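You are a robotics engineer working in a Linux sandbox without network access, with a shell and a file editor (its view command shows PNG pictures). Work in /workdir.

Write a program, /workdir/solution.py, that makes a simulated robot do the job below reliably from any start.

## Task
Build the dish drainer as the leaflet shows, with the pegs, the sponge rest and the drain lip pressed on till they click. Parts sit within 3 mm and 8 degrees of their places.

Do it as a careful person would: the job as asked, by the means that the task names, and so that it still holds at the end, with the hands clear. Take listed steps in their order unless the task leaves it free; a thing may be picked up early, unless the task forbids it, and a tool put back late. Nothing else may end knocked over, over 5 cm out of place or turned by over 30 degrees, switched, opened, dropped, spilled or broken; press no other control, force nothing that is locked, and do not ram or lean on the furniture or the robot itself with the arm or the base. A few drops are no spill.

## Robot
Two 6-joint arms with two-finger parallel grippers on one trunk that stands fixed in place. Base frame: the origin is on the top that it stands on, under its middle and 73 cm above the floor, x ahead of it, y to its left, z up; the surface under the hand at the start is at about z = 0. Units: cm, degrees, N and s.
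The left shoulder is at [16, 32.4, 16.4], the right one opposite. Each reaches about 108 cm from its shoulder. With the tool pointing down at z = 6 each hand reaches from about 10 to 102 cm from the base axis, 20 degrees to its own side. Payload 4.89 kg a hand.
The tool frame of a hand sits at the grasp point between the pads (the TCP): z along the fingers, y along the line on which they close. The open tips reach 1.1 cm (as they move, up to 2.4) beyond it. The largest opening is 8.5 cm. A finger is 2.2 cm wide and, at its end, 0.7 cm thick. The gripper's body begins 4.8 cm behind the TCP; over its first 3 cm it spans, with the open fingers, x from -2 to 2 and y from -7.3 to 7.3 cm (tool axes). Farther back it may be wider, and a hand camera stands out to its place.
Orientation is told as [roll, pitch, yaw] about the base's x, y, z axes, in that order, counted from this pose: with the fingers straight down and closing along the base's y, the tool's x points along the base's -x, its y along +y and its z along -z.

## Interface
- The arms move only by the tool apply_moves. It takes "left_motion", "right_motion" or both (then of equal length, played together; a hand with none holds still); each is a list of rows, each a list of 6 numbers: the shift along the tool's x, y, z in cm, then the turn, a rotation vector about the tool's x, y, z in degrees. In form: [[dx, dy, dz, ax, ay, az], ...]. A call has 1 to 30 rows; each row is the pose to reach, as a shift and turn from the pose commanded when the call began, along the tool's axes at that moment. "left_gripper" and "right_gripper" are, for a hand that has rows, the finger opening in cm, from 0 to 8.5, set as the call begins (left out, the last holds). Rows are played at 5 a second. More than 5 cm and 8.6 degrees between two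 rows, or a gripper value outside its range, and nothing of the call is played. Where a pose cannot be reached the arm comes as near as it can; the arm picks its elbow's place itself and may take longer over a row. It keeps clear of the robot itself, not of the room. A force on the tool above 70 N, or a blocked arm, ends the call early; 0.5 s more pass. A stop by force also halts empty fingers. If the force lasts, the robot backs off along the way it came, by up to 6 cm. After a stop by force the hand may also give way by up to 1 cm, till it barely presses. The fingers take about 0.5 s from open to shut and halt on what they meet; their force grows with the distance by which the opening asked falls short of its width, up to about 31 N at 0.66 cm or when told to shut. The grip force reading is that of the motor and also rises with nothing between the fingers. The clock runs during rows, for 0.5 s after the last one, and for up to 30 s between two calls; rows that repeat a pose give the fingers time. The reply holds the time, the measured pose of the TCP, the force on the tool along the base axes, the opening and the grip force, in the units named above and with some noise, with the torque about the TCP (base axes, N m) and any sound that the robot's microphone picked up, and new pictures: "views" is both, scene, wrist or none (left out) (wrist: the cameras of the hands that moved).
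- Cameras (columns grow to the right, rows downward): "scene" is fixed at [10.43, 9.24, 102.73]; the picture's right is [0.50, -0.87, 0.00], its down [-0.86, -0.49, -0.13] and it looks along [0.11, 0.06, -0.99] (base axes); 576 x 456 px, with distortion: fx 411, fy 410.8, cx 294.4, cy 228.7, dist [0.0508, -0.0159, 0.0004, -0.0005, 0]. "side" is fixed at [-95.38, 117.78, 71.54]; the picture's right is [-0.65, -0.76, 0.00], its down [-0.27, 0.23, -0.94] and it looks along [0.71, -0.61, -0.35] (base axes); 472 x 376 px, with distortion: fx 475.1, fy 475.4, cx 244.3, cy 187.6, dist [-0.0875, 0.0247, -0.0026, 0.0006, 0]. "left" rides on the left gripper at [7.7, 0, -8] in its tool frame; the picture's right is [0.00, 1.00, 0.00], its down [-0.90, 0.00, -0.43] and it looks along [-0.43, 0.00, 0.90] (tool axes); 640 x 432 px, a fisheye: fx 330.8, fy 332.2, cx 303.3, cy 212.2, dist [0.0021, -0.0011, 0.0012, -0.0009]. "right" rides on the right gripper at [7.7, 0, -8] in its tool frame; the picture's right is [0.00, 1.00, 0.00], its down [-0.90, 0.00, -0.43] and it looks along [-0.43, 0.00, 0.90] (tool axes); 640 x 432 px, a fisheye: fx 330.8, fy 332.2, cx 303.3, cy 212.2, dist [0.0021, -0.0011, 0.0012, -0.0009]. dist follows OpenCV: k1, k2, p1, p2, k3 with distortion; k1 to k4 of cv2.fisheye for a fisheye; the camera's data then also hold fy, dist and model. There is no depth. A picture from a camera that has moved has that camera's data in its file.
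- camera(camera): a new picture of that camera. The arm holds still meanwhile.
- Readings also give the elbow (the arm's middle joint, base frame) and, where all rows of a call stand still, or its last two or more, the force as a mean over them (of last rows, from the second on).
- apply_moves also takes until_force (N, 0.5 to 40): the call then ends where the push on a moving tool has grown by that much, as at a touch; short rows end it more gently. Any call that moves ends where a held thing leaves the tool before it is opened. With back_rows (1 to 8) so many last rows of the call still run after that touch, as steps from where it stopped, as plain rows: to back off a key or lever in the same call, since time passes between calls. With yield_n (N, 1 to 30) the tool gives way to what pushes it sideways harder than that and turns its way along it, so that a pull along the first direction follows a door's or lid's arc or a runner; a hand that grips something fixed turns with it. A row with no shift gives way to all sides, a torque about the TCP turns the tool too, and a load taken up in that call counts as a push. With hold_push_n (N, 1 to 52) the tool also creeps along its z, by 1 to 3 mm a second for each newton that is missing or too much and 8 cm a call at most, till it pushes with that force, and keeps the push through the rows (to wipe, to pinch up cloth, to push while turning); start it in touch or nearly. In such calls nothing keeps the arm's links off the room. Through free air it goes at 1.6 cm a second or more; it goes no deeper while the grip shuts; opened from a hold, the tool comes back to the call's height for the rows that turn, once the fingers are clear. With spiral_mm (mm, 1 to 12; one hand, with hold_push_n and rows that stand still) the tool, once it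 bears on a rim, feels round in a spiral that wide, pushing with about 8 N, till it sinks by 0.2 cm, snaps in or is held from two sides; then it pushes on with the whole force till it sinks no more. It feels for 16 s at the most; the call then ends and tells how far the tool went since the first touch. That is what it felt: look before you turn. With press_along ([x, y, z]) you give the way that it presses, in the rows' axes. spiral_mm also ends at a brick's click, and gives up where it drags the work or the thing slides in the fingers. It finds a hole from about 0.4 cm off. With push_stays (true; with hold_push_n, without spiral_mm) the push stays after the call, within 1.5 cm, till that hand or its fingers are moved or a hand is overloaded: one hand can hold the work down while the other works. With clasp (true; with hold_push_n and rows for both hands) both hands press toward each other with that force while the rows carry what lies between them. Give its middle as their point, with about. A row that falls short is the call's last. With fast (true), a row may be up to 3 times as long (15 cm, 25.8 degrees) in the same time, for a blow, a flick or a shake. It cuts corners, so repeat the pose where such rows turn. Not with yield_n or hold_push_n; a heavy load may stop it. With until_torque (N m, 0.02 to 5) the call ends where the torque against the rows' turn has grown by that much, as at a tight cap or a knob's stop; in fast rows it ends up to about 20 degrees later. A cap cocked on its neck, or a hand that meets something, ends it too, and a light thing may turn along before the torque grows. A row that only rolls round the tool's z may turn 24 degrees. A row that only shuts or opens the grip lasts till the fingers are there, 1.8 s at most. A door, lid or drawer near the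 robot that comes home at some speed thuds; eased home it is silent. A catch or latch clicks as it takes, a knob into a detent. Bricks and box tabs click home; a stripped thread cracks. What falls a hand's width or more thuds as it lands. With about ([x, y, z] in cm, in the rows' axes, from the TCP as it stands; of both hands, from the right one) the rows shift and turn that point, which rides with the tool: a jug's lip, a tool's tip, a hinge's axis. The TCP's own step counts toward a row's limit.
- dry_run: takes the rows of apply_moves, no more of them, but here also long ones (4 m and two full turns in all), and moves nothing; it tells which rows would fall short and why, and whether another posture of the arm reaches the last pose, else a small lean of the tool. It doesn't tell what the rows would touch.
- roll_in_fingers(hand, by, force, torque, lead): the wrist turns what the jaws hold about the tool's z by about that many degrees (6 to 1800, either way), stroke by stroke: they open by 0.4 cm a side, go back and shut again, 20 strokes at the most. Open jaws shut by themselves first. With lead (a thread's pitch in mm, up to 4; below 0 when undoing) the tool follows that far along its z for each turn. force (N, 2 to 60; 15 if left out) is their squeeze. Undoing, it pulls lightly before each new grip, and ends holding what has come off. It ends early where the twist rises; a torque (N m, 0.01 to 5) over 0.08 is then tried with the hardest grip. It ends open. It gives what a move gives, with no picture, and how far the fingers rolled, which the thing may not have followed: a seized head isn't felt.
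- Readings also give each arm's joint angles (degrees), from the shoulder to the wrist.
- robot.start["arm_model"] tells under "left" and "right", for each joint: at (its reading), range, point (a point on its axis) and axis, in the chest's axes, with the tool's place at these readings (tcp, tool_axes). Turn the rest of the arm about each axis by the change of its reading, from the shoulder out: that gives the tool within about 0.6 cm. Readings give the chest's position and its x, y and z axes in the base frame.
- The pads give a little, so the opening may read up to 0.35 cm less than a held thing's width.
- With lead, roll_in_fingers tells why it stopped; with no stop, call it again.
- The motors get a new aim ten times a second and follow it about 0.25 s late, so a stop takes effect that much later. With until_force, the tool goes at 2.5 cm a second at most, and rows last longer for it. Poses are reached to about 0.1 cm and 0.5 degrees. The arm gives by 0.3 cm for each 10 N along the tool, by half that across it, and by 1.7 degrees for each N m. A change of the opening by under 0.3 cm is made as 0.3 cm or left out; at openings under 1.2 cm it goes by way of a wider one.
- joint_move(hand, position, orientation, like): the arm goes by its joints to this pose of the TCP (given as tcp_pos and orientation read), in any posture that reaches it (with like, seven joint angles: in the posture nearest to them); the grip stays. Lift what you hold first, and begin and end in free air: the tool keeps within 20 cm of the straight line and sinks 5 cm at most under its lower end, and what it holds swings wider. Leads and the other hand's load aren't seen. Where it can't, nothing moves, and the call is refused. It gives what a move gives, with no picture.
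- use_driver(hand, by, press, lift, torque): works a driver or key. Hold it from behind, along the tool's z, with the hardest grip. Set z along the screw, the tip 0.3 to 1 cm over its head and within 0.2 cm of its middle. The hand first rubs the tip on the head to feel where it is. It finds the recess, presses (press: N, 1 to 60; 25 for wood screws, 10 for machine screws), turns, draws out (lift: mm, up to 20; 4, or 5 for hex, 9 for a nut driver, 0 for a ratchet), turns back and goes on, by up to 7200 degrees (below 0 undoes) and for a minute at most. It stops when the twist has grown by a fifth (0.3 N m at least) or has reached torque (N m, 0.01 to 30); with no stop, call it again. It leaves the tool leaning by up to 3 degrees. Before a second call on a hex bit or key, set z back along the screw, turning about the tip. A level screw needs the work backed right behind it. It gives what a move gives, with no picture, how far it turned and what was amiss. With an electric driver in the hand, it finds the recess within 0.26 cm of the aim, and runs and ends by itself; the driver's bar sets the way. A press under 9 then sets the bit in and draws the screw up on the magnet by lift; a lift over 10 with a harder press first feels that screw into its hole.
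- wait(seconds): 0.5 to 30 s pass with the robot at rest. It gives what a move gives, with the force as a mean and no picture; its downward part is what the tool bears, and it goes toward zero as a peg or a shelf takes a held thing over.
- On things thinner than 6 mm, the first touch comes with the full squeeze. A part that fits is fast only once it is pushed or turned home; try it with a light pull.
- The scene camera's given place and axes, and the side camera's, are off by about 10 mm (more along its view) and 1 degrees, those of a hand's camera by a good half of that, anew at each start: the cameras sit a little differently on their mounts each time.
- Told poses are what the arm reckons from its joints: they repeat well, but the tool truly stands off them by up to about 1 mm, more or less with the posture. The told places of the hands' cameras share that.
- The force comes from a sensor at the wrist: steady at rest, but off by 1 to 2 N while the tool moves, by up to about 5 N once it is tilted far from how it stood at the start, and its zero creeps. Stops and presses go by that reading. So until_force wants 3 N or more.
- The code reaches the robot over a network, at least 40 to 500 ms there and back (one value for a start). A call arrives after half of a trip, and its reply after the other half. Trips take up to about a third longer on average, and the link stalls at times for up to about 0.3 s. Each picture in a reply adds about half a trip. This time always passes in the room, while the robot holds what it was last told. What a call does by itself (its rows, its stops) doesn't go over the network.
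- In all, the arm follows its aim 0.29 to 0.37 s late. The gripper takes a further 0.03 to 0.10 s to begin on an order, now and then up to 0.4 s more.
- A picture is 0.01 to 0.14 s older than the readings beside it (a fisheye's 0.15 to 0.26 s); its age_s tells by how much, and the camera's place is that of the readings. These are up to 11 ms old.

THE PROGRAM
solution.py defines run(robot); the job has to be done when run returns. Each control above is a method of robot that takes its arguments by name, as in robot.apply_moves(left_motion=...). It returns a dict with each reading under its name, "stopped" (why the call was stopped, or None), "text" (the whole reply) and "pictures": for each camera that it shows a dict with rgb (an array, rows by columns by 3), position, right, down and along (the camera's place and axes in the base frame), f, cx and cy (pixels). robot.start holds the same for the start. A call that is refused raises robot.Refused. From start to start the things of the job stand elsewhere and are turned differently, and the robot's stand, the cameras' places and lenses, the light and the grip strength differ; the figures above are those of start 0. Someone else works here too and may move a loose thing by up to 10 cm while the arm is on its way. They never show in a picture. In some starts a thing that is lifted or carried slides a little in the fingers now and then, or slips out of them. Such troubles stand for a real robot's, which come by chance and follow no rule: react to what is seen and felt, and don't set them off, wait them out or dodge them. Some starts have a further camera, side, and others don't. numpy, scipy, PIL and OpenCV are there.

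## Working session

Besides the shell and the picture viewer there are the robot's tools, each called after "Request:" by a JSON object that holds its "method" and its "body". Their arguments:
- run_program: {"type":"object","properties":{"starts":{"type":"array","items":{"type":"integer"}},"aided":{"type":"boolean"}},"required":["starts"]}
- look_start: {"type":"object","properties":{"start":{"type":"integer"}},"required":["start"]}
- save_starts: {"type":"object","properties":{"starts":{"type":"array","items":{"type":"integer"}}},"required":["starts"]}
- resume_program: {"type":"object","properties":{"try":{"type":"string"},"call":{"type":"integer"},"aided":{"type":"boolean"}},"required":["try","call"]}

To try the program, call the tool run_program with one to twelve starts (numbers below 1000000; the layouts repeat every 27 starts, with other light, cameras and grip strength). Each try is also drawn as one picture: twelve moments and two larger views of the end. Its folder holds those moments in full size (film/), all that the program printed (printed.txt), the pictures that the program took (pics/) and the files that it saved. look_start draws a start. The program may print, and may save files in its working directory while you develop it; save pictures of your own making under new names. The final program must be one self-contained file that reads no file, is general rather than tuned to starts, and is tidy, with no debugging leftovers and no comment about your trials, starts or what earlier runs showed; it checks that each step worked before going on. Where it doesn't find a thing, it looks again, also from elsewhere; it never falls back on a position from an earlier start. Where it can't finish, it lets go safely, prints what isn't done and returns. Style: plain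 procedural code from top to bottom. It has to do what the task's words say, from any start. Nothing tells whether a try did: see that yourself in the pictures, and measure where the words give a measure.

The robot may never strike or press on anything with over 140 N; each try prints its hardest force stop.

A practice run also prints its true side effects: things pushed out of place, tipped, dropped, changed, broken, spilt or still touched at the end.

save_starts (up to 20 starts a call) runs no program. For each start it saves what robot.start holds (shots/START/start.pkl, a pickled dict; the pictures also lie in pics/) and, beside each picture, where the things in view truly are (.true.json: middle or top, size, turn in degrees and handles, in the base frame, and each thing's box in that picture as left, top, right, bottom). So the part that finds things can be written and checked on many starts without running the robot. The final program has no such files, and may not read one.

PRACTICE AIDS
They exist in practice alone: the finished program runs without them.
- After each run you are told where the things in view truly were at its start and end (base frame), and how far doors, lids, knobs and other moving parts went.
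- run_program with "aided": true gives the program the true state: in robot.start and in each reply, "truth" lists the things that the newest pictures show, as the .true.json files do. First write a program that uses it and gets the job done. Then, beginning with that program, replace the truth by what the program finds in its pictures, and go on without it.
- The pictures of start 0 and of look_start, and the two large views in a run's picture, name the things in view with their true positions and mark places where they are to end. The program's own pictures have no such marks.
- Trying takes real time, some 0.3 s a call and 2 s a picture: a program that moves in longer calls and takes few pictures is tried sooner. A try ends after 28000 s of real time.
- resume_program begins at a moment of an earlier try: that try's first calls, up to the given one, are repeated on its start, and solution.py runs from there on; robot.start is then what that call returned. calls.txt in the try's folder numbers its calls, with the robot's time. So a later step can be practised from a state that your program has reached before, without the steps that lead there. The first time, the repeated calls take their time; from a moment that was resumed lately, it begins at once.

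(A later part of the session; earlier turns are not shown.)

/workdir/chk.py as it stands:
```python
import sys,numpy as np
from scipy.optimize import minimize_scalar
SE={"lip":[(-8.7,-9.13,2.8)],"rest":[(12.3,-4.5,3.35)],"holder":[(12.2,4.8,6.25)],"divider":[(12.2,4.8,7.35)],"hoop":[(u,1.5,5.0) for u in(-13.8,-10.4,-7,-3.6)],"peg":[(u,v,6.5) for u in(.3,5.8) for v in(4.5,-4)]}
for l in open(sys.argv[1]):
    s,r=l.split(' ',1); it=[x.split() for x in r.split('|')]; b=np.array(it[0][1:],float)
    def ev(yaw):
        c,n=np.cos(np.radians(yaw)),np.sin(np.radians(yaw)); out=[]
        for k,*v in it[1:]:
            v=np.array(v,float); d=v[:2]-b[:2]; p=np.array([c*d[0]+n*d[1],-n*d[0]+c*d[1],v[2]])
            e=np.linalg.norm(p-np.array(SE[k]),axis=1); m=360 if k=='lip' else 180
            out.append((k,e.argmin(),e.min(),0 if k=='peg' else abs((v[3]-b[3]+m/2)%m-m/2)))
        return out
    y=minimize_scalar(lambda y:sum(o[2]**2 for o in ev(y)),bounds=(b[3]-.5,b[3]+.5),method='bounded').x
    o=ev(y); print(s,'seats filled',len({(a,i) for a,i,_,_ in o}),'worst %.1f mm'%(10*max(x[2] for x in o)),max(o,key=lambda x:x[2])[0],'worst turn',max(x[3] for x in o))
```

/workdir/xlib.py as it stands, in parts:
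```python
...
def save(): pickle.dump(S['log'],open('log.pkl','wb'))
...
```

```bash
cd /workdir && cat > ends41.txt <<'E'
155 base 27.2 9.4 1.5 0|hoop 23.6 10.9 5.0 -179|hoop 20.2 10.9 5.0 -180|hoop 16.8 10.9 5.0 0|hoop 13.4 10.8 5.0 -179|holder 39.4 14.3 6.3 0|divider 39.4 14.3 7.4 0|peg 33.1 5.4 6.5 0|peg 27.6 5.4 6.5 0|peg 33.1 13.9 6.5 0|peg 27.6 13.9 6.5 0|rest 39.5 5.0 3.4 0|lip 18.6 0.1 2.8 0
156 base 19.8 -5.0 1.5 103|hoop 19.2 -8.9 5.0 -77|hoop 19.9 -12.2 5.0 -77|hoop 20.8 -15.5 5.0 103|hoop 21.5 -18.8 5.0 103|holder 12.4 5.7 6.3 -77|divider 12.3 5.8 7.4 -77|peg 22.4 1.5 6.5 0|peg 14.2 -0.4 6.5 0|peg 23.7 -3.9 6.5 0|peg 15.4 -5.8 6.5 0|rest 21.5 7.9 3.4 -77|lip 30.8 -11.4 2.8 103
158 base 26.0 1.0 1.5 -140|hoop 29.7 2.1 5.0 -140|hoop 32.4 4.3 5.0 -140|hoop 37.6 8.6 5.0 -140|hoop 35.0 6.4 5.0 -140|holder 19.7 -10.5 6.3 -141|divider 19.6 -10.4 7.4 -141|peg 28.6 -2.7 6.5 0|peg 19.0 0.4 6.5 0|peg 23.2 3.8 6.5 0|peg 24.4 -6.2 6.5 0|rest 13.7 -3.3 3.4 39|lip 26.8 13.7 2.8 -140
160 base 26.7 -5.1 1.5 -71|hoop 27.0 -1.2 5.0 109|hoop 25.9 2.0 5.0 109|hoop 24.8 5.2 5.0 109|hoop 23.7 8.4 5.0 -71|holder 35.3 -15.1 6.3 -71|divider 35.2 -15.2 7.4 -71|peg 31.1 -4.0 6.5 0|peg 32.9 -9.2 6.5 0|peg 23.0 -6.7 6.5 0|peg 24.9 -12.0 6.5 0|rest 26.4 -18.1 3.4 108|lip 15.2 0.1 2.8 -71
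161 base 35.8 -6.1 1.5 69|hoop 33.2 -9.0 5.0 -111|hoop 32.0 -12.1 5.0 -111|hoop 30.7 -15.3 5.0 -111|hoop 29.5 -18.4 5.0 -111|holder 35.7 7.1 6.3 -111|divider 35.7 7.1 7.4 -111|peg 41.7 -2.2 6.5 0|peg 33.8 0.9 6.5 0|peg 39.7 -7.3 6.5 0|peg 31.7 -4.3 6.5 0|rest 44.4 3.6 3.4 -111|lip 41.3 -17.6 2.8 68
164 base 30.1 -28.8 1.5 -41|hoop 28.4 -25.3 5.0 -40|hoop 20.7 -18.6 5.0 -41|hoop 25.8 -23.0 5.0 -40|hoop 23.3 -20.8 5.0 -40|holder 42.5 -33.1 6.3 -41|divider 42.5 -33.1 7.4 -41|peg 37.5 -29.1 6.5 0|peg 33.4 -25.5 6.5 0|peg 32.0 -35.6 6.5 0|peg 27.8 -32.0 6.5 0|rest 36.5 -40.1 3.4 140|lip 17.5 -30.1 2.8 -41
165 base 32.3 -17.7 1.5 -84|hoop 32.5 -3.8 5.0 -84|hoop 32.8 -7.2 5.0 -84|hoop 33.2 -10.6 5.0 -84|hoop 33.5 -13.9 5.0 -84|holder 38.3 -29.3 6.3 96|divider 38.3 -29.3 7.4 -84|peg 36.9 -17.5 6.5 0|peg 37.4 -23.0 6.5 0|peg 28.5 -18.3 6.5 0|peg 29.0 -23.8 6.5 0|rest 29.1 -30.3 3.4 96|lip 22.3 -9.9 2.8 -85
167 base 25.6 -2.7 1.5 162|hoop 38.2 -8.5 5.0 162|hoop 35.0 -7.4 5.0 162|hoop 31.7 -6.4 5.0 162|hoop 28.5 -5.3 5.0 162|holder 12.5 -3.4 6.3 162|divider 12.5 -3.5 7.4 -18|peg 26.6 1.1 6.5 0|peg 21.3 2.8 6.5 0|peg 23.9 -6.9 6.5 0|peg 18.6 -5.3 6.5 0|rest 15.4 5.3 3.4 -18|lip 36.7 3.3 2.8 162
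168 base 29.0 2.7 1.5 -13|hoop 25.9 4.9 5.0 168|hoop 22.5 5.7 5.0 167|hoop 19.2 6.5 5.0 167|hoop 15.9 7.1 5.0 167|holder 42.0 4.7 6.3 167|divider 42.0 4.8 7.4 -12|peg 33.8 -2.5 6.5 0|peg 35.7 5.7 6.5 0|peg 28.4 -1.4 6.5 0|peg 30.4 7.0 6.5 0|rest 39.9 -4.4 3.4 167|lip 18.5 -4.4 2.8 -12
169 base 19.5 16.8 1.5 8|hoop 15.8 17.8 5.0 -172|hoop 5.7 16.2 5.0 -172|hoop 12.4 17.3 5.0 -172|hoop 9.0 16.8 5.0 -172|holder 30.9 23.4 6.3 -171|divider 30.9 23.4 7.4 9|peg 25.9 13.7 6.5 0|peg 20.5 12.9 6.5 0|peg 24.7 22.1 6.5 0|peg 19.2 21.3 6.5 0|rest 32.3 14.2 3.4 -171|lip 12.3 6.4 2.8 8
172 base 25.5 -9.3 1.5 -91|hoop 27.2 1.0 5.0 -91|hoop 27.2 -2.4 5.0 -91|hoop 27.3 4.4 5.0 -91|hoop 27.1 -5.8 5.0 -91|holder 30.0 -21.6 6.3 89|divider 30.0 -21.6 7.4 -91|peg 30.0 -9.7 6.5 0|peg 21.5 -9.6 6.5 0|peg 29.9 -15.3 6.5 0|peg 21.4 -15.1 6.5 0|rest 20.7 -21.5 3.4 89|lip 16.4 -0.4 2.8 -92
173 base 25.5 -10.6 1.5 -176|hoop 39.4 -11.2 5.0 -177|hoop 36.0 -11.5 5.0 -176|hoop 32.6 -11.7 5.0 -177|hoop 29.2 -11.8 5.0 -176|holder 13.6 -16.1 6.3 4|divider 13.6 -16.1 7.4 4|peg 25.0 -6.6 6.5 0|peg 19.5 -7.0 6.5 0|peg 25.5 -15.1 6.5 0|peg 20.1 -15.5 6.5 0|rest 13.1 -6.8 3.4 3|lip 33.6 -0.8 2.8 -177
E
python chk.py ends41.txt; cp solution.py final_v13.py; cmp solution.py runs/041_start173/solution.py && echo "same as tried"; ls runs/041_start155/film; python - <<'E'
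from PIL import Image, ImageDraw
import glob
S=[155,156,158,160,161,164,165,167,168,169,172,173]
s=Image.new('RGB',(480*4,324*3))
for i,n in enumerate(S):
    fs=sorted([f for f in glob.glob(f'/workdir/runs/041_start{n}/pics/*.png')],key=lambda f:int(f.split('/')[-1].split('_')[0]))
    im=Image.open(fs[-2]).convert('RGB').resize((480,324),Image.LANCZOS); ImageDraw.Draw(im).text((4,4),str(n),fill=(255,255,0))
    s.paste(im,((i%4)*480,(i//4)*324))
s.save('/workdir/v/a.png')
E
```

```text
155 seats filled 12 worst 1.3 mm peg worst turn 1.0
156 seats filled 12 worst 1.6 mm rest worst turn 0.0
158 seats filled 12 worst 1.6 mm lip worst turn 1.0
160 seats filled 12 worst 1.6 mm peg worst turn 1.0
161 seats filled 12 worst 1.7 mm rest worst turn 1.0
164 seats filled 12 worst 1.6 mm peg worst turn 1.0
165 seats filled 12 worst 1.8 mm peg worst turn 1.0
167 seats filled 12 worst 1.6 mm peg worst turn 0.0
168 seats filled 12 worst 1.3 mm peg worst turn 1.0
169 seats filled 12 worst 1.3 mm peg worst turn 1.0
172 seats filled 12 worst 1.6 mm lip worst turn 1.0
173 seats filled 12 worst 1.7 mm rest worst turn 1.0
same as tried
00_0s.png
01_27s.png
02_79s.png
03_111s.png
04_173s.png
05_232s.png
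06_347s.png
07_439s.png
08_543s.png
09_677s.png
10_837s.png
11_1004s.png
```

View /workdir/v/a.png

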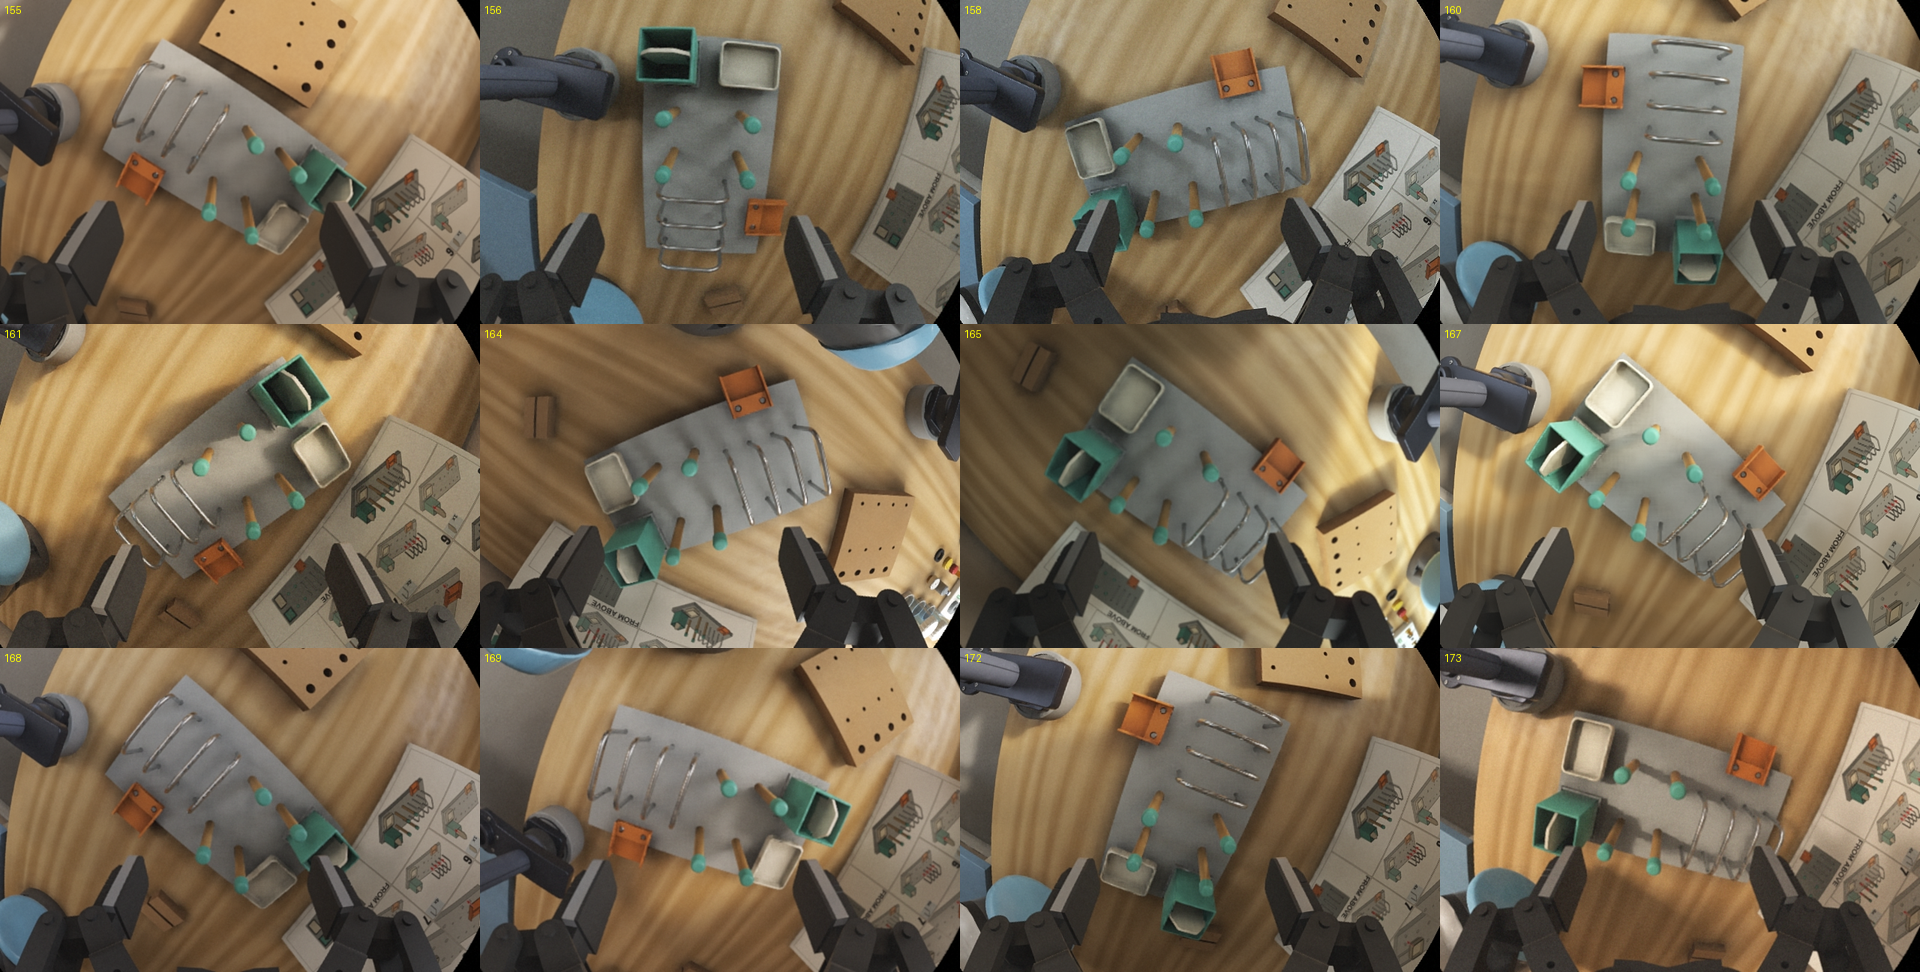

